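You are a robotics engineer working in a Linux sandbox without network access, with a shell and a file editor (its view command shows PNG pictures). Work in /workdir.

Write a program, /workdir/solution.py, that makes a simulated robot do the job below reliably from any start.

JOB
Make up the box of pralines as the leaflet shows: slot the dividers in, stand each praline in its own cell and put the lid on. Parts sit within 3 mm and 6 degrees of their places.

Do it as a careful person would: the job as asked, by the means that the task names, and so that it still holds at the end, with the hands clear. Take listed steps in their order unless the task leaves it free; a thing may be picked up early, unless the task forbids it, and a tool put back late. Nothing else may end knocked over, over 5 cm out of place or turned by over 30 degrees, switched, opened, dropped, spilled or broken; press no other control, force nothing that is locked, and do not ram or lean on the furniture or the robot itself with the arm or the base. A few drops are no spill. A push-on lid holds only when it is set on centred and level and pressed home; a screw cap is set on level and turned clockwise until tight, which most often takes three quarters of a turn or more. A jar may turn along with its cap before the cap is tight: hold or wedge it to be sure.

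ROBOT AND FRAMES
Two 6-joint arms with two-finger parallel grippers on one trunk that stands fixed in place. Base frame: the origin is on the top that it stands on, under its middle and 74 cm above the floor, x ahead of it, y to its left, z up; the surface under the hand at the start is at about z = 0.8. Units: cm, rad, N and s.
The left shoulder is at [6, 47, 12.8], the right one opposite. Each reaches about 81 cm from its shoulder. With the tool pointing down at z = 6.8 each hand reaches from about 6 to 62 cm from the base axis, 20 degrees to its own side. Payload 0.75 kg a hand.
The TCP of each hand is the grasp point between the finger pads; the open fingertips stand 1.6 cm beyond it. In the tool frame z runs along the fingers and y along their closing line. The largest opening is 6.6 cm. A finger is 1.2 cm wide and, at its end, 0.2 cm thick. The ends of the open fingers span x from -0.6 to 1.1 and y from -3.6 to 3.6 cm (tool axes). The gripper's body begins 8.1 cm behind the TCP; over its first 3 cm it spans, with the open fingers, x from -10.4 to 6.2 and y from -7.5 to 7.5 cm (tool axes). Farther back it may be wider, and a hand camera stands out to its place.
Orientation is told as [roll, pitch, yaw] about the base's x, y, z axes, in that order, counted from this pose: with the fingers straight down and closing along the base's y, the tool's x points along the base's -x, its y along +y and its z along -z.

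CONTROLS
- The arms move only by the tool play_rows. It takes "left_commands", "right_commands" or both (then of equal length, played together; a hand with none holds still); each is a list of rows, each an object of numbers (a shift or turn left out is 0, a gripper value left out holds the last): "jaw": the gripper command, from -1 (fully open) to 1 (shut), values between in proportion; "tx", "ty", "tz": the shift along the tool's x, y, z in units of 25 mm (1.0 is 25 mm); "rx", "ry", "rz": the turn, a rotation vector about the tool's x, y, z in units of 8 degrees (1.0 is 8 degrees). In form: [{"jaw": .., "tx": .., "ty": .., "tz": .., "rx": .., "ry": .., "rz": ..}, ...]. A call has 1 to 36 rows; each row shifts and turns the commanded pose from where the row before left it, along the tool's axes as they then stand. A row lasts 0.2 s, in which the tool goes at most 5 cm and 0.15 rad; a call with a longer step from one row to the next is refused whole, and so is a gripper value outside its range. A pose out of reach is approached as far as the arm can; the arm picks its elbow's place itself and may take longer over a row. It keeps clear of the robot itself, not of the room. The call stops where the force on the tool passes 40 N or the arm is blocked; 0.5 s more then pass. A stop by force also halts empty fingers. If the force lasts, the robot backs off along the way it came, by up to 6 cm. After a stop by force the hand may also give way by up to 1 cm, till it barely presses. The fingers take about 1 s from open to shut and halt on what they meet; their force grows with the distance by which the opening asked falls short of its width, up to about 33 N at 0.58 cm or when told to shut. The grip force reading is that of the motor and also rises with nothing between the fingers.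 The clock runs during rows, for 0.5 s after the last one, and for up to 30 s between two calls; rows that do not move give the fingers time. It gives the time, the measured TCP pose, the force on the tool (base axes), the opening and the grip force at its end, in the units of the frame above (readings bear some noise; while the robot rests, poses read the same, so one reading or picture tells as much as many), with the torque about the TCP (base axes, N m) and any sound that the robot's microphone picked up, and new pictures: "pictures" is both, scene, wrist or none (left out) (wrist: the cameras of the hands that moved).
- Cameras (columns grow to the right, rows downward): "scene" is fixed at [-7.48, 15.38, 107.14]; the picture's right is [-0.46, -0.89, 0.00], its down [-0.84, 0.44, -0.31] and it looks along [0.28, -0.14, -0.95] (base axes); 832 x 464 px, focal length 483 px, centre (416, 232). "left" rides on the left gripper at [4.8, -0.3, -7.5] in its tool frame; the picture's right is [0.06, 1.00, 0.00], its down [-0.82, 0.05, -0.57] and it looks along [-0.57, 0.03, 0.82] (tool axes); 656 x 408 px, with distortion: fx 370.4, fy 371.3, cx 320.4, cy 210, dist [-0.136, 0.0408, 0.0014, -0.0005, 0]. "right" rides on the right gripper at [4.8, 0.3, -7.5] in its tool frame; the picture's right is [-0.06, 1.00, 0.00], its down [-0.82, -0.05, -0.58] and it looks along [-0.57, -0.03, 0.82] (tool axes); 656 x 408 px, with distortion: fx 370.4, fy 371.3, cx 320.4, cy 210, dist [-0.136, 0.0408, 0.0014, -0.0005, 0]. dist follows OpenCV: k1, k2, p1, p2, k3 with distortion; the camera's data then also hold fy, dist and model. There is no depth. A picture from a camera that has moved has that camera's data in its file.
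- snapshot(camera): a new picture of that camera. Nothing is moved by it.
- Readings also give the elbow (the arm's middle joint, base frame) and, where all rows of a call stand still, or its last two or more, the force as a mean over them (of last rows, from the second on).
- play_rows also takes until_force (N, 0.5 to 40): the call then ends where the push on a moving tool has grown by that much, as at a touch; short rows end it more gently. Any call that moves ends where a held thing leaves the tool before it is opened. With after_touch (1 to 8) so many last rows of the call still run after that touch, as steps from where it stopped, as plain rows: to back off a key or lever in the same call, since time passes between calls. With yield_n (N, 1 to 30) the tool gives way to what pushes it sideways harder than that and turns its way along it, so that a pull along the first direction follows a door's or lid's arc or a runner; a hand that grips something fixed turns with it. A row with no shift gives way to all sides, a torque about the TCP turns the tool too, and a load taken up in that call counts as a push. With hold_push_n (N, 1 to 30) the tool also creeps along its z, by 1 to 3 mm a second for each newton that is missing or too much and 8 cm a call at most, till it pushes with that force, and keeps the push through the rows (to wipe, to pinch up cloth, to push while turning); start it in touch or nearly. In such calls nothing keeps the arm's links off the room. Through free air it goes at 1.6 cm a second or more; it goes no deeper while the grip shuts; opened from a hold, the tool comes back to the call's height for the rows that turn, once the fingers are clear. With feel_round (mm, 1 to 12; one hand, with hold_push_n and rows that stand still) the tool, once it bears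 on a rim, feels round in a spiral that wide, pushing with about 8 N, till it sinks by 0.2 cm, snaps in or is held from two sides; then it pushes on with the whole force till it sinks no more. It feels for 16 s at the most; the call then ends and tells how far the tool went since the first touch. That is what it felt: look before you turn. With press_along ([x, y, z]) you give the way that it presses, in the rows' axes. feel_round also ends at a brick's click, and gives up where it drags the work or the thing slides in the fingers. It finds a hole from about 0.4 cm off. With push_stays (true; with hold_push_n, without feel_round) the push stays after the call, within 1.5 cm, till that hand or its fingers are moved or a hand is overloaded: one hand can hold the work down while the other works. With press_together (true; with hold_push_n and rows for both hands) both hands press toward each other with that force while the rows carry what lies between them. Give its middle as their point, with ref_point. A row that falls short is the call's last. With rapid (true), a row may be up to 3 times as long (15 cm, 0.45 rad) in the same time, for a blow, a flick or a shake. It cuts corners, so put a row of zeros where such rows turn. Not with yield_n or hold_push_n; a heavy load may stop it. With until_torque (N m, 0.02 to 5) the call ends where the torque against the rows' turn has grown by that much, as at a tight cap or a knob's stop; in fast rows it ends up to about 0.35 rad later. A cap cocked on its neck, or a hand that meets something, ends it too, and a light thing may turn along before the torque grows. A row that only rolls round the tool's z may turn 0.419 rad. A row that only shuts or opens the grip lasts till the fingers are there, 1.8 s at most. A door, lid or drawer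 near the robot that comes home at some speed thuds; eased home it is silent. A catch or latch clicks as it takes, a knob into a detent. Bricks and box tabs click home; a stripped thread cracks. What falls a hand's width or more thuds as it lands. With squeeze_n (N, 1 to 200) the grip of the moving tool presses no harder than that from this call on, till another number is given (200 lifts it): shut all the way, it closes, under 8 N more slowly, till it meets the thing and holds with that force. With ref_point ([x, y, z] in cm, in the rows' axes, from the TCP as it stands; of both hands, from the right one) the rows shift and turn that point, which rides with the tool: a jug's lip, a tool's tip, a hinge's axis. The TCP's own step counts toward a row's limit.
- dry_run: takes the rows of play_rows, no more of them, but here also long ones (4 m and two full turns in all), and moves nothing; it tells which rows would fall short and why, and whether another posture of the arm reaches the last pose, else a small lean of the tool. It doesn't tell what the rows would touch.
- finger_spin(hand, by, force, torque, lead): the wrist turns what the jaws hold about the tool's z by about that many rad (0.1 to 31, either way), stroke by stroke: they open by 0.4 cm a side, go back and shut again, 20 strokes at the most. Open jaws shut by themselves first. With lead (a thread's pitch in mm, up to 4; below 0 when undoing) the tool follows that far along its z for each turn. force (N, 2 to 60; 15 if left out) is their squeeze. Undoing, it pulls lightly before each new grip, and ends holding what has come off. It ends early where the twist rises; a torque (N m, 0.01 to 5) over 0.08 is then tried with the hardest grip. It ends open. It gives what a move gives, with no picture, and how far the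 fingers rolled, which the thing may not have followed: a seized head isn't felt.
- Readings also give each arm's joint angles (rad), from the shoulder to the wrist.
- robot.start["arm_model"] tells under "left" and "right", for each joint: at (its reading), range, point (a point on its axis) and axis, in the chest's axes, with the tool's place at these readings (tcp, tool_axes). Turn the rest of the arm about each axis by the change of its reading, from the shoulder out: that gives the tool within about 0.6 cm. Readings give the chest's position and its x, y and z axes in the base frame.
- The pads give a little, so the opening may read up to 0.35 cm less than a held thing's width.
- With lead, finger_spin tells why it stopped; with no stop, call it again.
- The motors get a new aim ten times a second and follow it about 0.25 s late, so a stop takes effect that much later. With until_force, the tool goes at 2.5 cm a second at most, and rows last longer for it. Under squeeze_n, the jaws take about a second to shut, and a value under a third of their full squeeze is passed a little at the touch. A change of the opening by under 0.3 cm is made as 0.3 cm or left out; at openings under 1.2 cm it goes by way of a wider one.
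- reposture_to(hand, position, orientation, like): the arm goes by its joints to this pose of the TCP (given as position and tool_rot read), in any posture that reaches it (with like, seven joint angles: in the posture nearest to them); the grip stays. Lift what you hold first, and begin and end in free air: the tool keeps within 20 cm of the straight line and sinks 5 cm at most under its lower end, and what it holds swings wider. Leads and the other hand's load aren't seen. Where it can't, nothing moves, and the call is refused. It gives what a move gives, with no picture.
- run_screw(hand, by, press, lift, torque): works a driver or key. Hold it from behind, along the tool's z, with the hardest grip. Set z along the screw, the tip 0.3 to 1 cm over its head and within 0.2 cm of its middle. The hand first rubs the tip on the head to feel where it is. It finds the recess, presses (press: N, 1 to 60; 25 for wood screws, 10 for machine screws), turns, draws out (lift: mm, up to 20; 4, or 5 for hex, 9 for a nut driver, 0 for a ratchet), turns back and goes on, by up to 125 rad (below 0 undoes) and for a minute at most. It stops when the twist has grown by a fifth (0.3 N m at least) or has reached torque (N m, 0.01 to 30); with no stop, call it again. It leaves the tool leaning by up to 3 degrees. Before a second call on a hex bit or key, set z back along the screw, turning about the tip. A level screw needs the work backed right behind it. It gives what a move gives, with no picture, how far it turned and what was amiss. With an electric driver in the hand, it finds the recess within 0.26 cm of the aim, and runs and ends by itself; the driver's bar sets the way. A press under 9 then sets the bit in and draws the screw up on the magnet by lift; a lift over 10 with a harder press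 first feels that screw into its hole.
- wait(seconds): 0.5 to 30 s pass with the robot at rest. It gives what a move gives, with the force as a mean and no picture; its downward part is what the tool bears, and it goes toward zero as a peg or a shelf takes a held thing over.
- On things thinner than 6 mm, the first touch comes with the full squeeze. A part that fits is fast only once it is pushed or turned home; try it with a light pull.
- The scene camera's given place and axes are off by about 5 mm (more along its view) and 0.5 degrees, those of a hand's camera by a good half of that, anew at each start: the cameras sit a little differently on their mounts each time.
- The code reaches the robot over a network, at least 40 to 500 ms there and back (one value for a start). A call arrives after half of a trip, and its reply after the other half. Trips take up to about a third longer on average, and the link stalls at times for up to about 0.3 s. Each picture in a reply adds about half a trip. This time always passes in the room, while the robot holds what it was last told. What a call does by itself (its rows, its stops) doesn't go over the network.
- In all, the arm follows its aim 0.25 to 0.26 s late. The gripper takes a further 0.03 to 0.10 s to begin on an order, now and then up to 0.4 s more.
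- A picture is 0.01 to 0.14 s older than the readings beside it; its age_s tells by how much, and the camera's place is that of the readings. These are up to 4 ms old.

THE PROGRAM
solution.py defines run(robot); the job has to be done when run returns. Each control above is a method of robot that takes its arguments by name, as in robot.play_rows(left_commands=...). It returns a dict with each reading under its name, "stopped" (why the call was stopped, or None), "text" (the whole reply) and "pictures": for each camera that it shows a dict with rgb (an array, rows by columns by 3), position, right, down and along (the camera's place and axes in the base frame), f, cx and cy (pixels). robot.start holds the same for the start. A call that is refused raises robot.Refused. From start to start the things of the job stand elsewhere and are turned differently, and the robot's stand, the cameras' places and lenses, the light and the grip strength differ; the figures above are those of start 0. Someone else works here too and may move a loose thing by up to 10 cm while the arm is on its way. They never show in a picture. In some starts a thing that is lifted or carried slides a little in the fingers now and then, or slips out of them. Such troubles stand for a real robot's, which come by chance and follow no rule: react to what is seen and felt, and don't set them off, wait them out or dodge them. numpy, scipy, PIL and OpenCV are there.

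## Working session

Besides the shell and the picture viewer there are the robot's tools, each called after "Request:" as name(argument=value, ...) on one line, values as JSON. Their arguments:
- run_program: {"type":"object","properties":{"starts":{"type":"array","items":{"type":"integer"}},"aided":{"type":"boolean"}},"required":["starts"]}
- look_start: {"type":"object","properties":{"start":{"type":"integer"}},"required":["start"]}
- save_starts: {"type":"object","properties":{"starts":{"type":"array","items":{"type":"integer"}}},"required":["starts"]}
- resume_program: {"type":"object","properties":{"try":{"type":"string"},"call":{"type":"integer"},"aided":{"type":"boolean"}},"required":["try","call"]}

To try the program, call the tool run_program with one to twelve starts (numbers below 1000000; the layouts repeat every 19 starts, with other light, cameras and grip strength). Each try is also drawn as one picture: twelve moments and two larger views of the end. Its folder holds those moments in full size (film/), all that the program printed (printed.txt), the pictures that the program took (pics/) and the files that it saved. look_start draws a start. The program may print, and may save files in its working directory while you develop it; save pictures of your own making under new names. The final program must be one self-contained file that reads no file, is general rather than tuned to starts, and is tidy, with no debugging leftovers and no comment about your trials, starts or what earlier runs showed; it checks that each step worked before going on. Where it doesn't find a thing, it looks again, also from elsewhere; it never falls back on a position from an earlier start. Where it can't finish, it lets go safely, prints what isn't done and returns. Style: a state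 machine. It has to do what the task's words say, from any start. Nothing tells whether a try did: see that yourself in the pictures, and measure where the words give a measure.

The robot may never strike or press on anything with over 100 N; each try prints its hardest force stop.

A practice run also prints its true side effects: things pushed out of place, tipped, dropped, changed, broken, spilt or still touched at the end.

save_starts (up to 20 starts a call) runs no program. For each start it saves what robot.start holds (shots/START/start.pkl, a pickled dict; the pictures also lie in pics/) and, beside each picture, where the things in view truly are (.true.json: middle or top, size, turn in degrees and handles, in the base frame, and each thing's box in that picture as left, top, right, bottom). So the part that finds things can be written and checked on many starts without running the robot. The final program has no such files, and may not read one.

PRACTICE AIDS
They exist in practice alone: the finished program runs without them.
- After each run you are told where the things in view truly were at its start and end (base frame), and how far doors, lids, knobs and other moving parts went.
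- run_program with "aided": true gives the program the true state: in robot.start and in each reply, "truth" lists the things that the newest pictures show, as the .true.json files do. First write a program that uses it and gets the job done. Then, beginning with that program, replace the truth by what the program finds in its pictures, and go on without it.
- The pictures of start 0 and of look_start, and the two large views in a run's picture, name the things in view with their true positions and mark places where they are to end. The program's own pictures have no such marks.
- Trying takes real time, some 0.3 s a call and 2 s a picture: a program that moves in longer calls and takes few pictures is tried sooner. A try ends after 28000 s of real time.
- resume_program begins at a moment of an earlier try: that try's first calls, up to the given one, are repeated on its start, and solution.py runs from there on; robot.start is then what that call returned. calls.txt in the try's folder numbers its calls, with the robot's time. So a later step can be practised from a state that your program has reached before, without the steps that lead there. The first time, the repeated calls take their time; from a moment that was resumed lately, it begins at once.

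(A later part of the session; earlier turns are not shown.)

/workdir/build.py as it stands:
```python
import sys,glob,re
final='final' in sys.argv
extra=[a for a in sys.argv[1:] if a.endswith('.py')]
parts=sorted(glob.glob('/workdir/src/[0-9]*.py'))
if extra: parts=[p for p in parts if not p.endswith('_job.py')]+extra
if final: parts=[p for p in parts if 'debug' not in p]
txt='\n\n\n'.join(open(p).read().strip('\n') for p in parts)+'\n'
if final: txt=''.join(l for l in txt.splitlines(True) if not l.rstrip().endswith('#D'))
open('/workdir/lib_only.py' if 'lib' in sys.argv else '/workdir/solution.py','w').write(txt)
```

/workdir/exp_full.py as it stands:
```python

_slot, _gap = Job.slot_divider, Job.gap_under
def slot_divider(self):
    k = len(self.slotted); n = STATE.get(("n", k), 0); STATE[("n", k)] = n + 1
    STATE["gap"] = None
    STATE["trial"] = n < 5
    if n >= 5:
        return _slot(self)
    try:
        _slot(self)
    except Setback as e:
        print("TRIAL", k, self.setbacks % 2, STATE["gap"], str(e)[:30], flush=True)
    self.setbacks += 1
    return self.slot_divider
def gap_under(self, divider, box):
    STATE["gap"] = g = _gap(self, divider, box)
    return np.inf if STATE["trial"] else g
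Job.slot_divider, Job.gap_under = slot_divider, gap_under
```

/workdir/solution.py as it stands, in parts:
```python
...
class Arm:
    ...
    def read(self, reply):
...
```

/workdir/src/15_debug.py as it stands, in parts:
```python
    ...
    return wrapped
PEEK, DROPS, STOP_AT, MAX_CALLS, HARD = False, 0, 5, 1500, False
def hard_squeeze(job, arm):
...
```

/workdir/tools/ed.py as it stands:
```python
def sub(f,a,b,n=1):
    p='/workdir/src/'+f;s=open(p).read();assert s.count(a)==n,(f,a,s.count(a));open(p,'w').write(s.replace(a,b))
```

Request:
run_program(starts=[76005,76017,19004])

```text
start 76005: the program ran to its end; ended at 870 s after 481 calls; force stops 0; side effects: none; picture: runs/052_start76005/film.png
truly, at the start (base frame, cm): long divider middle [20.9, 21.0, 1.7], turned -90.0 degrees; long divider middle [23.7, 21.0, 1.7], turned -90.0 degrees; short divider middle [26.5, 21.0, 1.7], turned -90.0 degrees; short divider middle [29.3, 21.0, 1.7], turned -90.0 degrees; short divider middle [32.1, 21.0, 1.7], turned -90.0 degrees; dark praline middle [33.0, -33.9, 2.6], turned 144.0 degrees; dark praline middle [49.4, -21.5, 1.2], turned 129.0 degrees; dark praline middle [38.7, -50.4, 1.2], turned -10.0 degrees; dark praline middle [43.7, -24.3, 1.2], turned 51.0 degrees; cherry praline middle [45.7, -43.5, 1.3], turned -121.0 degrees; cherry praline middle [26.3, -49.3, 1.3], turned 65.0 degrees; cherry praline middle [26.7, -28.8, 2.7], turned 169.0 degrees; cherry praline middle [34.1, -26.1, 2.7], turned 69.0 degrees; pistachio praline middle [18.1, -28.9, 1.2], turned -99.0 degrees; pistachio praline middle [50.3, -10.5, 1.2], turned 175.0 degrees; layered praline middle [32.7, -52.0, 1.2], turned 80.0 degrees
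truly, at the end (base frame, cm): long divider middle [33.0, -5.0, 2.1], turned -90.0 degrees; long divider middle [29.0, -5.0, 2.1], turned -90.0 degrees; short divider middle [31.0, -9.0, 2.1], turned 0.0 degrees; short divider middle [31.0, -5.1, 2.1], turned 0.0 degrees; short divider middle [30.9, -1.1, 2.1], turned 0.0 degrees; dark praline middle [33.0, -33.9, 2.6], turned 144.0 degrees; dark praline middle [49.4, -21.5, 1.2], turned 129.0 degrees; dark praline middle [38.7, -50.4, 1.2], turned -10.0 degrees; dark praline middle [43.7, -24.3, 1.2], turned 51.0 degrees; cherry praline middle [45.7, -43.5, 1.3], turned -121.0 degrees; cherry praline middle [26.3, -49.3, 1.3], turned 65.0 degrees; cherry praline middle [26.7, -28.8, 2.7], turned 169.0 degrees; cherry praline middle [34.1, -26.1, 2.7], turned 69.0 degrees; pistachio praline middle [18.1, -28.9, 1.2], turned -99.0 degrees; pistachio praline middle [50.3, -10.5, 1.2], turned 175.0 degrees; layered praline middle [32.7, -52.0, 1.2], turned 80.0 degrees

start 76017: the program ran to its end; ended at 1026 s after 497 calls; force stops 0; side effects: none; picture: runs/052_start76017/film.png
truly, at the start (base frame, cm): long divider middle [20.9, 21.0, 1.7], turned -90.0 degrees; long divider middle [23.7, 21.0, 1.7], turned -90.0 degrees; short divider middle [26.5, 21.0, 1.7], turned -90.0 degrees; short divider middle [29.3, 21.0, 1.7], turned -90.0 degrees; short divider middle [32.1, 21.0, 1.7], turned -90.0 degrees; dark praline middle [19.0, -22.2, 1.2], turned 19.0 degrees; dark praline middle [34.8, -48.7, 1.2], turned 77.0 degrees; dark praline middle [43.3, -50.9, 1.2], turned -57.0 degrees; dark praline middle [46.1, -42.0, 1.2], turned 8.0 degrees; cherry praline middle [11.8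, -21.4, 1.3], turned -111.0 degrees; cherry praline middle [42.2, -18.4, 1.3], turned 144.0 degrees; cherry praline middle [40.9, -40.5, 2.7], turned 50.0 degrees; pistachio praline middle [18.1, -35.3, 1.2], turned 41.0 degrees; pistachio praline middle [19.5, -15.4, 1.2], turned -32.0 degrees; layered praline middle [34.5, -30.1, 2.6], turned 103.0 degrees; layered praline middle [32.8, -25.2, 2.6], turned 152.0 degrees
truly, at the end (base frame, cm): long divider middle [32.9, -5.0, 2.1], turned -90.0 degrees; long divider middle [28.9, -5.0, 2.1], turned -90.0 degrees; short divider middle [30.9, -9.0, 2.1], turned 0.0 degrees; short divider middle [30.9, -5.0, 2.1], turned 0.0 degrees; short divider middle [30.9, -1.0, 2.1], turned 0.0 degrees; dark praline middle [19.0, -22.2, 1.2], turned 19.0 degrees; dark praline middle [34.8, -48.7, 1.2], turned 77.0 degrees; dark praline middle [43.3, -50.9, 1.2], turned -57.0 degrees; dark praline middle [46.1, -42.0, 1.2], turned 8.0 degrees; cherry praline middle [11.8, -21.4, 1.3], turned -111.0 degrees; cherry praline middle [42.2, -18.4, 1.3], turned 144.0 degrees; cherry praline middle [23.9, -51.5, 1.3], turned -30.0 degrees; cherry praline middle [40.9, -40.5, 2.7], turned 50.0 degrees; pistachio praline middle [18.1, -35.3, 1.2], turned 41.0 degrees; pistachio praline middle [19.5, -15.4, 1.2], turned -32.0 degrees; layered praline middle [34.5, -30.1, 2.6], turned 103.0 degrees

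start 19004: the program ran to its end; ended at 777 s after 479 calls; force stops 0; side effects: none; picture: runs/052_start19004/film.png
truly, at the start (base frame, cm): long divider middle [15.9, 31.0, 1.7], turned -90.0 degrees; long divider middle [18.7, 31.0, 1.7], turned -90.0 degrees; short divider middle [21.5, 31.0, 1.7], turned -90.0 degrees; short divider middle [24.3, 31.0, 1.7], turned -90.0 degrees; short divider middle [27.1, 31.0, 1.7], turned -90.0 degrees; dark praline middle [7.9, 9.6, 1.2], turned -117.0 degrees; dark praline middle [29.0, -15.0, 2.6], turned 153.0 degrees; dark praline middle [6.1, -11.7, 1.2], turned -50.0 degrees; dark praline middle [21.9, -18.4, 2.6], turned 150.0 degrees; cherry praline middle [43.8, -25.0, 1.3], turned -77.0 degrees; cherry praline middle [38.2, 3.3, 1.3], turned 161.0 degrees; cherry praline middle [23.9, -41.5, 1.3], turned 25.0 degrees; cherry praline middle [9.5, -18.7, 1.3], turned -147.0 degrees; pistachio praline middle [13.4, 2.9, 1.2], turned 33.0 degrees; pistachio praline middle [37.4, 10.0, 1.2], turned -142.0 degrees; layered praline middle [27.7, -9.1, 1.2], turned 113.0 degrees
truly, at the end (base frame, cm): long divider middle [27.9, 5.0, 2.1], turned -90.0 degrees; long divider middle [23.9, 5.0, 2.1], turned -90.0 degrees; short divider middle [25.9, 1.1, 2.1], turned 0.0 degrees; short divider middle [26.0, 5.0, 2.1], turned 0.0 degrees; short divider middle [25.9, 9.0, 2.1], turned 0.0 degrees; dark praline middle [7.9, 9.6, 1.2], turned -117.0 degrees; dark praline middle [29.0, -15.0, 2.6], turned 153.0 degrees; dark praline middle [6.1, -11.7, 1.2], turned -50.0 degrees; dark praline middle [21.9, -18.4, 2.6], turned 150.0 degrees; cherry praline middle [43.8, -25.0, 1.3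], turned -77.0 degrees; cherry praline middle [38.2, 3.3, 1.3], turned 161.0 degrees; cherry praline middle [23.9, -41.5, 1.3], turned 25.0 degrees; cherry praline middle [9.5, -18.7, 1.3], turned -147.0 degrees; pistachio praline middle [13.4, 2.9, 1.2], turned 33.0 degrees; pistachio praline middle [37.4, 10.0, 1.2], turned -142.0 degrees; layered praline middle [27.7, -9.1, 1.2], turned 113.0 degrees
```

```bash
cd /workdir; for f in runs/052*/printed.txt; do echo $f; grep -E "^TRIAL|^Setback" $f | awk '{ if ($1=="TRIAL") printf "%s/%s:%.2f%s ", $2,$3,$4,($4=="None"?"FAIL":""); else printf "[SB] "}'; echo; done; grep -h ^Setback runs/052*/printed.txt | sort | uniq -c;  grep -h "^TRIAL" runs/052*/printed.txt | cut -d' ' -f5- | sort | uniq -c
```

```text
runs/052_start19004/printed.txt
0/0:0.05 0/1:0.04 0/0:0.06 0/1:0.00FAIL 0/0:0.06 1/0:0.05 1/1:0.06 1/0:0.00FAIL 1/1:0.08 1/0:0.07 2/0:-0.00 2/1:-0.02 2/0:0.06 2/1:0.03 2/0:0.03 3/0:0.00 3/1:0.08 3/0:0.07 3/1:0.04 3/0:-0.01 4/0:0.04 4/1:0.02 4/0:0.05 4/1:0.04 4/0:0.03 
runs/052_start76005/printed.txt
0/0:0.06 0/1:0.06 0/0:0.00FAIL 0/1:0.05 0/0:0.84 1/0:0.42 1/1:0.04 1/0:0.16 1/1:0.00FAIL 1/0:0.05 2/0:0.03 2/1:0.06 2/0:0.02 2/1:0.11 2/0:0.06 3/0:0.02 3/1:0.02 3/0:0.02 3/1:0.08 3/0:0.00FAIL 4/0:0.00 4/1:0.04 4/0:0.01 4/1:0.00FAIL 4/0:0.02 
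runs/052_start76017/printed.txt
0/0:0.03 0/1:0.04 0/0:0.02 0/1:0.04 0/0:0.04 1/0:0.05 1/1:0.04 1/0:-0.01 1/1:0.05 1/0:-0.01 2/0:0.00FAIL 2/1:0.00FAIL 2/0:-0.01 2/1:0.04 2/0:0.00 3/0:-0.00 3/1:0.00 3/0:-0.01 3/1:0.05 3/0:-0.03 4/0:-0.01 4/1:0.00FAIL 4/0:0.01 4/1:0.00FAIL 4/0:0.01 
     75 the divider did not go into it
```

```bash
cd /workdir && python - <<'EOF'
exec(open('tools/ed.py').read())
sub('15_debug.py','False, 0, 5, 1500','False, 0, 99, 2500')
EOF
python build.py final && python tools/lint.py; wc -l solution.py; cp solution.py solution_053.py; cp -r src src_053
```

```text
once: ['run']
undefined: set()
attrs never read: {'state'}
longest [119, 120, 120, 120, 120] 0
2061 solution.py
```

Request:
run_program(starts=[95005,95017,95001,95006,95012,95013,95014,95015,95016,95018])

```text
start 95005: the program ran to its end; ended at 1277 s after 565 calls; force stops 0; side effects: none; picture: runs/053_start95005/film.png
truly, at the start (base frame, cm): long divider middle [20.9, 21.0, 1.7], turned -90.0 degrees; long divider middle [23.7, 21.0, 1.7], turned -90.0 degrees; short divider middle [26.5, 21.0, 1.7], turned -90.0 degrees; short divider middle [29.3, 21.0, 1.7], turned -90.0 degrees; short divider middle [32.1, 21.0, 1.7], turned -90.0 degrees; dark praline middle [33.0, -33.9, 2.6], turned 144.0 degrees; dark praline middle [49.4, -21.5, 1.2], turned 129.0 degrees; dark praline middle [38.7, -50.4, 1.2], turned -10.0 degrees; dark praline middle [43.7, -24.3, 1.2], turned 51.0 degrees; cherry praline middle [45.7, -43.5, 1.3], turned -121.0 degrees; cherry praline middle [26.3, -49.3, 1.3], turned 65.0 degrees; cherry praline middle [26.7, -28.8, 2.7], turned 169.0 degrees; cherry praline middle [34.1, -26.1, 2.7], turned 69.0 degrees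; pistachio praline middle [50.3, -10.5, 1.2], turned 175.0 degrees; layered praline middle [32.7, -52.0, 1.2], turned 80.0 degrees; clear box lid middle [44.7, 24.6, 2.7], turned -77.0 degrees
truly, at the end (base frame, cm): long divider middle [33.0, -5.1, 2.1], turned -90.0 degrees; long divider middle [29.0, -5.1, 2.1], turned -90.0 degrees; short divider middle [30.9, -9.0, 2.1], turned 0.0 degrees; short divider middle [31.0, -5.0, 2.1], turned 0.0 degrees; short divider middle [30.9, -1.0, 2.1], turned 0.0 degrees; dark praline middle [35.0, -11.0, 2.4], turned 160.0 degrees; dark praline middle [27.0, 1.0, 2.4], turned 23.0 degrees; dark praline middle [31.1, -7.1, 2.4], turned 48.0 degrees; dark praline middle [31.0, -3.0, 2.4], turned 82.0 degrees; cherry praline middle [34.8, 0.9, 2.5], turned -76.0 degrees; cherry praline middle [26.9, -11.1, 2.5], turned -176.0 degrees; cherry praline middle [31.0, 1.0, 2.5], turned 169.0 degrees; cherry praline middle [31.1, -11.1, 2.5], turned 87.0 degrees; pistachio praline middle [35.0, -6.9, 2.4], turned -90.0 degrees; pistachio praline middle [26.8, -3.0, 2.4], turned -141.0 degrees; layered praline middle [34.9, -3.0, 2.4], turned -180.0 degrees
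Setback: the divider did not go into its slots
Setback: the layered praline is not where it was
The box is made up.

start 95017: the program ran to its end; ended at 1379 s after 579 calls; force stops 0; side effects: none; picture: runs/053_start95017/film.png
truly, at the start (base frame, cm): long divider middle [20.9, 21.0, 1.7], turned -90.0 degrees; long divider middle [23.7, 21.0, 1.7], turned -90.0 degrees; short divider middle [26.5, 21.0, 1.7], turned -90.0 degrees; short divider middle [29.3, 21.0, 1.7], turned -90.0 degrees; short divider middle [32.1, 21.0, 1.7], turned -90.0 degrees; dark praline middle [19.0, -22.2, 1.2], turned 19.0 degrees; dark praline middle [34.8, -48.7, 1.2], turned 77.0 degrees; dark praline middle [43.3, -50.9, 1.2], turned -57.0 degrees; dark praline middle [46.1, -42.0, 1.2], turned 8.0 degrees; cherry praline middle [11.8, -21.4, 1.3], turned -111.0 degrees; cherry praline middle [42.2, -18.4, 1.3], turned 144.0 degrees; cherry praline middle [23.9, -51.5, 1.3], turned -30.0 degrees; cherry praline middle [40.9, -40.5, 2.7], turned 50.0 degrees; pistachio praline middle [18.1, -35.3, 1.2], turned 41.0 degrees; layered praline middle [34.5, -30.1, 2.6], turned 103.0 degrees; layered praline middle [32.8, -25.2, 2.6], turned 152.0 degrees
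truly, at the end (base frame, cm): long divider middle [32.9, -5.1, 2.1], turned -90.0 degrees; long divider middle [28.9, -5.1, 2.1], turned -90.0 degrees; short divider middle [31.0, -9.0, 2.1], turned 0.0 degrees; short divider middle [30.9, -5.1, 2.1], turned 0.0 degrees; short divider middle [31.0, -1.0, 2.1], turned 0.0 degrees; dark praline middle [27.0, 0.9, 2.4], turned 62.0 degrees; dark praline middle [31.0, -3.1, 2.4], turned -150.0 degrees; dark praline middle [35.0, -11.1, 2.4], turned 0.0 degrees; dark praline middle [31.1, -7.0, 2.4], turned 38.0 degrees; cherry praline middle [27.0, -11.0, 2.5], turned -140.0 degrees; cherry praline middle [31.0, 0.9, 2.5], turned 175.0 degrees; cherry praline middle [34.9, 0.9, 2.5], turned 28.0 degrees; cherry praline middle [31.0, -11.1, 2.5], turned 82.0 degrees; pistachio praline middle [35.1, -7.0, 2.4], turned 54.0 degrees; pistachio praline middle [27.1, -3.0, 2.4], turned -44.0 degrees; layered praline middle [27.0, -7.0, 2.4], turned 90.0 degrees
Setback: a layered praline is out of reach
The box is made up.

start 95001: the program ran to its end; ended at 1597 s after 687 calls; force stops 0; side effects: none; picture: runs/053_start95001/film.png
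truly, at the start (base frame, cm): long divider middle [10.9, 26.0, 1.7], turned -90.0 degrees; long divider middle [13.7, 26.0, 1.7], turned -90.0 degrees; short divider middle [16.5, 26.0, 1.7], turned -90.0 degrees; short divider middle [19.3, 26.0, 1.7], turned -90.0 degrees; short divider middle [22.1, 26.0, 1.7], turned -90.0 degrees; dark praline middle [36.3, -1.3, 1.2], turned -9.0 degrees; dark praline middle [6.1, -9.8, 1.2], turned 120.0 degrees; dark praline middle [24.8, -22.0, 2.6], turned 162.0 degrees; dark praline middle [35.2, -40.3, 1.2], turned -82.0 degrees; cherry praline middle [17.0, -34.1, 2.7], turned -167.0 degrees; cherry praline middle [39.0, -7.0, 1.3], turned -176.0 degrees; cherry praline middle [9.2, -28.2, 1.3], turned -84.0 degrees; cherry praline middle [33.6, -17.7, 1.3], turned 120.0 degrees; pistachio praline middle [39.1, -23.4, 1.2], turned 131.0 degrees; pistachio praline middle [6.8, -16.7, 1.2], turned 10.0 degrees; layered praline middle [1.8, -23.1, 1.2], turned -84.0 degrees
truly, at the end (base frame, cm): long divider middle [23.0, -0.1, 2.1], turned -90.0 degrees; long divider middle [18.9, -0.1, 2.1], turned -90.0 degrees; short divider middle [20.9, -4.1, 2.1], turned 0.0 degrees; short divider middle [20.9, 0.0, 2.1], turned 0.0 degrees; short divider middle [20.9, 3.9, 2.1], turned 0.0 degrees; dark praline middle [17.0, 5.8, 2.4], turned 0.0 degrees; dark praline middle [20.9, 1.9, 2.4], turned -150.0 degrees; dark praline middle [25.0, -6.0, 2.4], turned 157.0 degrees; dark praline middle [21.0, -2.0, 2.4], turned -56.0 degrees; cherry praline middle [21.0, 6.0, 2.5], turned -175.0 degrees; cherry praline middle [20.9, -6.1, 2.5], turned -127.0 degrees; cherry praline middle [16.9, -6.1, 2.5], turned 153.0 degrees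; cherry praline middle [25.0, 6.0, 2.5], turned 150.0 degrees; pistachio praline middle [25.1, -2.0, 2.4], turned 101.0 degrees; pistachio praline middle [16.9, 2.1, 2.4], turned 137.0 degrees; layered praline middle [25.0, 1.8, 2.4], turned -180.0 degrees
Setback: the layered praline is not where it was
The box is made up.

start 95006: the program ran to its end; ended at 1538 s after 639 calls; force stops 0; side effects: none; picture: runs/053_start95006/film.png
truly, at the start (base frame, cm): long divider middle [10.9, 26.0, 1.7], turned -90.0 degrees; long divider middle [13.7, 26.0, 1.7], turned -90.0 degrees; short divider middle [16.5, 26.0, 1.7], turned -90.0 degrees; short divider middle [19.3, 26.0, 1.7], turned -90.0 degrees; short divider middle [22.1, 26.0, 1.7], turned -90.0 degrees; dark praline middle [35.9, 2.3, 1.2], turned -173.0 degrees; dark praline middle [2.4, -22.4, 1.2], turned 40.0 degrees; dark praline middle [7.4, -10.9, 1.2], turned -153.0 degrees; dark praline middle [17.4, -15.1, 1.4], turned 0.0 degrees; cherry praline middle [24.3, -47.8, 1.3], turned 55.0 degrees; cherry praline middle [32.4, -40.7, 1.3], turned -16.0 degrees; cherry praline middle [39.3, -21.3, 1.3], turned 105.0 degrees; cherry praline middle [25.4, -28.9, 2.7], turned 44.0 degrees; pistachio praline middle [30.3, -13.8, 1.2], turned 119.0 degrees; pistachio praline middle [33.3, -25.8, 1.4], turned 90.0 degrees; layered praline middle [17.9, -31.1, 2.6], turned 165.0 degrees
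truly, at the end (base frame, cm): long divider middle [23.1, -0.1, 2.1], turned -90.0 degrees; long divider middle [19.1, -0.1, 2.1], turned -90.0 degrees; short divider middle [21.1, -4.1, 2.1], turned 0.0 degrees; short divider middle [21.1, -0.1, 2.1], turned 0.0 degrees; short divider middle [21.1, 4.0, 2.1], turned 0.0 degrees; dark praline middle [17.0, 5.8, 2.4], turned -160.0 degrees; dark praline middle [25.1, -6.1, 2.4], turned -19.0 degrees; dark praline middle [21.1, -2.1, 2.4], turned -150.0 degrees; dark praline middle [21.2, 1.9, 2.4], turned 30.0 degrees; cherry praline middle [21.0, 5.9, 2.5], turned 99.0 degrees; cherry praline middle [25.2, 6.0, 2.5], turned 30.0 degrees; cherry praline middle [21.1, -6.2, 2.5], turned 135.0 degrees; cherry praline middle [17.1, -6.1, 2.5], turned 39.0 degrees; pistachio praline middle [25.2, -2.1, 2.4], turned 59.0 degrees; pistachio praline middle [17.2, 2.0, 2.4], turned 154.0 degrees; layered praline middle [17.0, -1.9, 2.4], turned -180.0 degrees
Setback: the divider did not go into its slots
The box is made up.

start 95012: the program ran to its end; ended at 1467 s after 593 calls; force stops 0; side effects: none; picture: runs/053_start95012/film.png
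truly, at the start (base frame, cm): long divider middle [20.9, 36.0, 1.7], turned -90.0 degrees; long divider middle [23.7, 36.0, 1.7], turned -90.0 degrees; short divider middle [26.5, 36.0, 1.7], turned -90.0 degrees; short divider middle [29.3, 36.0, 1.7], turned -90.0 degrees; short divider middle [32.1, 36.0, 1.7], turned -90.0 degrees; dark praline middle [16.4, -29.3, 1.2], turned -166.0 degrees; dark praline middle [19.3, 14.5, 1.2], turned -95.0 degrees; dark praline middle [43.5, -31.6, 1.2], turned -105.0 degrees; dark praline middle [30.3, -19.9, 2.6], turned -174.0 degrees; cherry praline middle [24.4, -9.2, 2.7], turned -83.0 degrees; cherry praline middle [43.7, -5.0, 1.3], turned 177.0 degrees; cherry praline middle [13.3, -9.4, 1.3], turned -4.0 degrees; cherry praline middle [13.5, -16.5, 1.3], turned 90.0 degrees; pistachio praline middle [48.8, -16.8, 1.2], turned 12.0 degrees; pistachio praline middle [45.8, -23.6, 1.2], turned 158.0 degrees; layered praline middle [41.3, 2.9, 1.2], turned -53.0 degrees
truly, at the end (base frame, cm): long divider middle [33.0, 10.1, 2.1], turned -90.0 degrees; long divider middle [28.9, 10.1, 2.1], turned -90.0 degrees; short divider middle [31.0, 6.0, 2.1], turned 0.0 degrees; short divider middle [30.9, 10.1, 2.1], turned 0.0 degrees; short divider middle [31.0, 14.1, 2.1], turned 0.0 degrees; dark praline middle [35.2, 4.1, 2.4], turned 175.0 degrees; dark praline middle [27.0, 16.1, 2.4], turned -109.0 degrees; dark praline middle [31.1, 8.2, 2.4], turned -64.0 degrees; dark praline middle [31.1, 12.1, 2.4], turned -179.0 degrees; cherry praline middle [31.0, 4.0, 2.5], turned -32.0 degrees; cherry praline middle [34.9, 16.0, 2.5], turned 89.0 degrees; cherry praline middle [26.9, 4.0, 2.5], turned -34.0 degrees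; cherry praline middle [30.9, 16.1, 2.5], turned 135.0 degrees; pistachio praline middle [35.0, 8.1, 2.4], turned -3.0 degrees; pistachio praline middle [26.8, 12.1, 2.4], turned 169.0 degrees; layered praline middle [34.9, 12.1, 2.4], turned 0.0 degrees
The box is made up.

start 95013: the program ran to its end; ended at 1490 s after 666 calls; force stops 0; side effects: none; picture: runs/053_start95013/film.png
truly, at the start (base frame, cm): long divider middle [20.9, 36.0, 1.7], turned -90.0 degrees; long divider middle [23.7, 36.0, 1.7], turned -90.0 degrees; short divider middle [26.5, 36.0, 1.7], turned -90.0 degrees; short divider middle [29.3, 36.0, 1.7], turned -90.0 degrees; short divider middle [32.1, 36.0, 1.7], turned -90.0 degrees; dark praline middle [47.3, -1.9, 1.2], turned -38.0 degrees; dark praline middle [48.7, -8.4, 1.2], turned 10.0 degrees; dark praline middle [24.5, -33.8, 1.2], turned -109.0 degrees; dark praline middle [18.6, -14.4, 1.2], turned -40.0 degrees; cherry praline middle [16.3, 18.2, 1.3], turned -86.0 degrees; cherry praline middle [49.4, 10.4, 1.3], turned -147.0 degrees; cherry praline middle [37.7, -14.6, 2.7], turned -137.0 degrees; cherry praline middle [43.4, -24.3, 1.3], turned -90.0 degrees; pistachio praline middle [18.9, -26.0, 1.2], turned -158.0 degrees; pistachio praline middle [16.9, -6.4, 1.2], turned 124.0 degrees; layered praline middle [26.3, -12.6, 2.6], turned -11.0 degrees
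truly, at the end (base frame, cm): long divider middle [33.1, 10.0, 2.1], turned -90.0 degrees; long divider middle [29.1, 10.0, 2.1], turned -90.0 degrees; short divider middle [31.1, 6.0, 2.1], turned 0.0 degrees; short divider middle [31.1, 9.9, 2.1], turned 0.0 degrees; short divider middle [31.1, 14.0, 2.1], turned 0.0 degrees; dark praline middle [27.1, 15.9, 2.4], turned -39.0 degrees; dark praline middle [35.1, 4.0, 2.4], turned 56.0 degrees; dark praline middle [31.2, 7.8, 2.4], turned -131.0 degrees; dark praline middle [31.1, 11.9, 2.4], turned -12.0 degrees; cherry praline middle [35.0, 15.9, 2.5], turned -70.0 degrees; cherry praline middle [31.1, 16.0, 2.5], turned 171.0 degrees; cherry praline middle [27.0, 3.8, 2.5], turned -139.0 degrees; cherry praline middle [31.0, 3.9, 2.5], turned 179.0 degrees; pistachio praline middle [35.1, 8.0, 2.4], turned -129.0 degrees; pistachio praline middle [27.1, 11.9, 2.4], turned 162.0 degrees; layered praline middle [35.1, 12.0, 2.4], turned -180.0 degrees
The box is made up.

start 95014: the program ran to its end; ended at 1696 s after 735 calls; force stops 0; side effects: none; picture: runs/053_start95014/film.png
truly, at the start (base frame, cm): long divider middle [20.9, 36.0, 1.7], turned -90.0 degrees; long divider middle [23.7, 36.0, 1.7], turned -90.0 degrees; short divider middle [26.5, 36.0, 1.7], turned -90.0 degrees; short divider middle [29.3, 36.0, 1.7], turned -90.0 degrees; short divider middle [32.1, 36.0, 1.7], turned -90.0 degrees; dark praline middle [19.1, -29.1, 1.2], turned 28.0 degrees; dark praline middle [49.1, -8.7, 1.2], turned 131.0 degrees; dark praline middle [46.5, -23.6, 1.2], turned 32.0 degrees; dark praline middle [32.9, -25.2, 2.6], turned -127.0 degrees; cherry praline middle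 [46.8, -28.6, 1.3], turned -109.0 degrees; cherry praline middle [34.9, -12.1, 2.7], turned 173.0 degrees; cherry praline middle [16.5, -1.5, 1.3], turned 69.0 degrees; cherry praline middle [16.0, -21.9, 1.3], turned -116.0 degrees; pistachio praline middle [49.1, 6.0, 1.2], turned 54.0 degrees; layered praline middle [27.4, -17.4, 2.6], turned 33.0 degrees; layered praline middle [31.9, -3.1, 1.4], turned 90.0 degrees
truly, at the end (base frame, cm): long divider middle [33.0, 9.9, 2.1], turned -90.0 degrees; long divider middle [29.0, 9.9, 2.1], turned -90.0 degrees; short divider middle [30.9, 6.0, 2.1], turned 0.0 degrees; short divider middle [30.9, 9.9, 2.1], turned 0.0 degrees; short divider middle [31.0, 13.9, 2.1], turned 0.0 degrees; dark praline middle [30.9, 11.9, 2.4], turned 146.0 degrees; dark praline middle [31.0, 7.9, 2.4], turned -180.0 degrees; dark praline middle [35.0, 4.0, 2.4], turned 32.0 degrees; dark praline middle [26.9, 15.9, 2.4], turned -55.0 degrees; cherry praline middle [30.9, 15.9, 2.5], turned -49.0 degrees; cherry praline middle [27.0, 3.8, 2.5], turned 172.0 degrees; cherry praline middle [35.0, 16.0, 2.5], turned 100.0 degrees; cherry praline middle [30.9, 3.8, 2.5], turned -90.0 degrees; pistachio praline middle [27.0, 11.9, 2.4], turned 34.0 degrees; pistachio praline middle [35.0, 8.0, 2.4], turned 79.0 degrees; layered praline middle [26.9, 7.9, 2.4], turned 90.0 degrees
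The box is made up.

start 95015: the program ran to its end; ended at 1354 s after 591 calls; force stops 0; side effects: none; picture: runs/053_start95015/film.png
truly, at the start (base frame, cm): long divider middle [20.9, 36.0, 1.7], turned -90.0 degrees; long divider middle [23.7, 36.0, 1.7], turned -90.0 degrees; short divider middle [26.5, 36.0, 1.7], turned -90.0 degrees; short divider middle [29.3, 36.0, 1.7], turned -90.0 degrees; short divider middle [32.1, 36.0, 1.7], turned -90.0 degrees; dark praline middle [19.7, 11.8, 1.2], turned -64.0 degrees; dark praline middle [18.5, -35.7, 1.2], turned 125.0 degrees; dark praline middle [38.4, -2.8, 1.2], turned 12.0 degrees; dark praline middle [30.5, -36.4, 1.2], turned -144.0 degrees; cherry praline middle [14.4, 0.6, 1.3], turned 39.0 degrees; cherry praline middle [49.4, -0.2, 1.3], turned -46.0 degrees; cherry praline middle [26.0, -17.0, 2.7], turned -39.0 degrees; pistachio praline middle [19.5, -23.1, 1.2], turned -62.0 degrees; pistachio praline middle [47.3, -7.8, 1.2], turned 50.0 degrees; layered praline middle [30.7, -26.2, 2.6], turned -68.0 degrees; layered praline middle [33.8, -13.3, 2.6], turned -111.0 degrees
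truly, at the end (base frame, cm): long divider middle [33.0, 10.0, 2.1], turned -90.0 degrees; long divider middle [29.0, 10.0, 2.1], turned -90.0 degrees; short divider middle [31.0, 6.0, 2.1], turned 0.0 degrees; short divider middle [31.0, 10.0, 2.1], turned 0.0 degrees; short divider middle [31.0, 14.1, 2.1], turned 0.0 degrees; dark praline middle [27.1, 15.9, 2.4], turned -91.0 degrees; dark praline middle [31.0, 8.0, 2.4], turned -14.0 degrees; dark praline middle [31.0, 11.9, 2.4], turned 30.0 degrees; dark praline middle [35.2, 4.1, 2.4], turned -120.0 degrees; cherry praline middle [34.9, 16.0, 2.5], turned 86.0 degrees; cherry praline middle [31.0, 16.2, 2.5], turned -145.0 degrees; cherry praline middle [31.1, 4.0, 2.5], turned -21.0 degrees; cherry praline middle [27.0, 4.0, 2.5], turned -55.0 degrees; pistachio praline middle [27.0, 12.1, 2.4], turned -18.0 degrees; pistachio praline middle [35.1, 8.0, 2.4], turned 50.0 degrees; layered praline middle [35.0, 12.0, 2.4], turned -90.0 degrees
The box is made up.

start 95016: the program ran to its end; ended at 1314 s after 601 calls; force stops 0; side effects: none; picture: runs/053_start95016/film.png
truly, at the start (base frame, cm): long divider middle [20.9, 36.0, 1.7], turned -90.0 degrees; long divider middle [23.7, 36.0, 1.7], turned -90.0 degrees; short divider middle [26.5, 36.0, 1.7], turned -90.0 degrees; short divider middle [29.3, 36.0, 1.7], turned -90.0 degrees; short divider middle [32.1, 36.0, 1.7], turned -90.0 degrees; dark praline middle [16.5, -5.3, 1.2], turned -5.0 degrees; dark praline middle [45.0, -29.4, 1.2], turned -94.0 degrees; dark praline middle [17.4, -32.4, 1.2], turned 73.0 degrees; dark praline middle [14.0, -11.3, 1.2], turned -174.0 degrees; cherry praline middle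 [33.8, -26.2, 2.7], turned 31.0 degrees; cherry praline middle [13.1, 4.2, 1.3], turned -3.0 degrees; cherry praline middle [15.7, -18.7, 1.3], turned 11.0 degrees; cherry praline middle [36.6, -13.9, 2.7], turned 20.0 degrees; pistachio praline middle [46.1, 14.7, 1.2], turned -86.0 degrees; pistachio praline middle [27.8, -17.0, 2.6], turned 123.0 degrees; layered praline middle [23.9, -35.1, 1.2], turned 100.0 degrees
truly, at the end (base frame, cm): long divider middle [33.0, 9.9, 2.1], turned -90.0 degrees; long divider middle [29.1, 9.9, 2.1], turned -90.0 degrees; short divider middle [31.0, 5.9, 2.1], turned 0.0 degrees; short divider middle [31.0, 9.9, 2.1], turned 0.0 degrees; short divider middle [31.0, 13.9, 2.1], turned 0.0 degrees; dark praline middle [27.0, 16.0, 2.4], turned 22.0 degrees; dark praline middle [31.1, 11.8, 2.4], turned -65.0 degrees; dark praline middle [31.1, 8.0, 2.4], turned 94.0 degrees; dark praline middle [35.1, 3.9, 2.4], turned 151.0 degrees; cherry praline middle [31.0, 3.8, 2.5], turned 40.0 degrees; cherry praline middle [35.0, 16.0, 2.5], turned 29.0 degrees; cherry praline middle [31.0, 15.8, 2.5], turned 55.0 degrees; cherry praline middle [26.9, 3.9, 2.5], turned 25.0 degrees; pistachio praline middle [27.1, 11.9, 2.4], turned -129.0 degrees; pistachio praline middle [35.2, 8.0, 2.4], turned 109.0 degrees; layered praline middle [35.0, 11.8, 2.4], turned 0.0 degrees
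Setback: the divider did not go into its slots
Setback: the cherry praline is not where it was
The box is made up.

start 95018: the program ran to its end; ended at 1768 s after 744 calls; force stops 0; side effects: none; picture: runs/053_start95018/film.png
truly, at the start (base frame, cm): long divider middle [20.9, 36.0, 1.7], turned -90.0 degrees; long divider middle [23.7, 36.0, 1.7], turned -90.0 degrees; short divider middle [26.5, 36.0, 1.7], turned -90.0 degrees; short divider middle [29.3, 36.0, 1.7], turned -90.0 degrees; short divider middle [32.1, 36.0, 1.7], turned -90.0 degrees; dark praline middle [44.5, -15.1, 1.2], turned 1.0 degrees; dark praline middle [19.3, -22.3, 1.2], turned 80.0 degrees; dark praline middle [47.5, -15.6, 1.2], turned -23.0 degrees; dark praline middle [42.8, -0.9, 1.2], turned 5.0 degrees; cherry praline middle [47.2, -25.0, 1.3], turned -51.0 degrees; cherry praline middle [44.3, -34.7, 1.3], turned 86.0 degrees; cherry praline middle [17.0, -4.4, 1.3], turned 168.0 degrees; cherry praline middle [19.7, 4.5, 1.3], turned -172.0 degrees; pistachio praline middle [17.5, 18.2, 1.2], turned 170.0 degrees; pistachio praline middle [15.1, -31.2, 1.2], turned 154.0 degrees; layered praline middle [29.9, -24.7, 2.6], turned 162.0 degrees
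truly, at the end (base frame, cm): long divider middle [33.0, 9.9, 2.1], turned -90.0 degrees; long divider middle [28.9, 10.0, 2.1], turned -90.0 degrees; short divider middle [31.0, 6.0, 2.1], turned 0.0 degrees; short divider middle [31.0, 10.0, 2.1], turned 0.0 degrees; short divider middle [31.0, 14.0, 2.1], turned 0.0 degrees; dark praline middle [26.8, 16.0, 2.4], turned -13.0 degrees; dark praline middle [31.0, 8.0, 2.4], turned 121.0 degrees; dark praline middle [31.1, 12.0, 2.4], turned -14.0 degrees; dark praline middle [35.1, 4.0, 2.4], turned 23.0 degrees; cherry praline middle [26.9, 3.8, 2.5], turned -84.0 degrees; cherry praline middle [31.1, 4.0, 2.5], turned 118.0 degrees; cherry praline middle [30.9, 16.0, 2.5], turned -161.0 degrees; cherry praline middle [35.0, 15.9, 2.5], turned 174.0 degrees; pistachio praline middle [27.0, 11.9, 2.4], turned -167.0 degrees; pistachio praline middle [35.0, 8.0, 2.4], turned -90.0 degrees; layered praline middle [26.9, 8.0, 2.4], turned 180.0 degrees
Setback: the dark praline is not where it was
Setback: the right arm was stopped: stopped in row 3 (right hand): the held thing left the tool; the commanded pose is now the measured one
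Setback: the dark praline slipped out of the fingers
The box is made up.
```

```bash
cd /workdir; cmp solution.py solution_053.py && echo same; ls runs/053_start95005 runs/053_start95005/film; ls runs/053_start95005/pics | tail -8; ls tools
```

```text
same
runs/053_start95005:
calls.txt
film
film.png
pics
printed.txt
solution.py

runs/053_start95005/film:
00_0s.png
01_39s.png
02_95s.png
03_145s.png
04_211s.png
05_290s.png
06_450s.png
07_620s.png
08_764s.png
09_896s.png
10_1104s.png
11_1277s.png
608_left.json
608_left.png
617_left.json
617_left.png
619_left.json
619_left.png
621_left.json
621_left.png
appr.py
cells.py
ch.py
crop.py
crops.py
dev.py
divlog.py
divside.py
ed.py
ends.py
full.py
kin.py
lib0.py
lint.py
logs.py
meas.py
mont.py
paths.py
plot.py
pral.py
puts.py
slots.py
spots.py
t53.py
t54.py
tr.py
trial_slip.py
trials.py
vis.py
```

```bash
cd /workdir && cat > tools/endviews.py <<'EOF'
import sys,glob,cv2,numpy as np
T=[]
for d in sorted(glob.glob(f'/workdir/runs/{sys.argv[1]}_*')):
    p=sorted(glob.glob(d+'/pics/*.png'),key=lambda f:int(f.split('/')[-1].split('_')[0]))[-3]
    im=cv2.imread(p)[40:340,128:528].copy(); cv2.putText(im,d.split('start')[1],(4,18),0,0.6,(0,255,255),2); T.append(im)
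while len(T)%4: T.append(np.zeros_like(T[0]))
cv2.imwrite(f'/workdir/v/end_{sys.argv[1]}.png',np.vstack([np.hstack(T[i:i+4]) for i in range(0,len(T),4)]))
EOF
python tools/endviews.py 053
```

```text
(no output)
```

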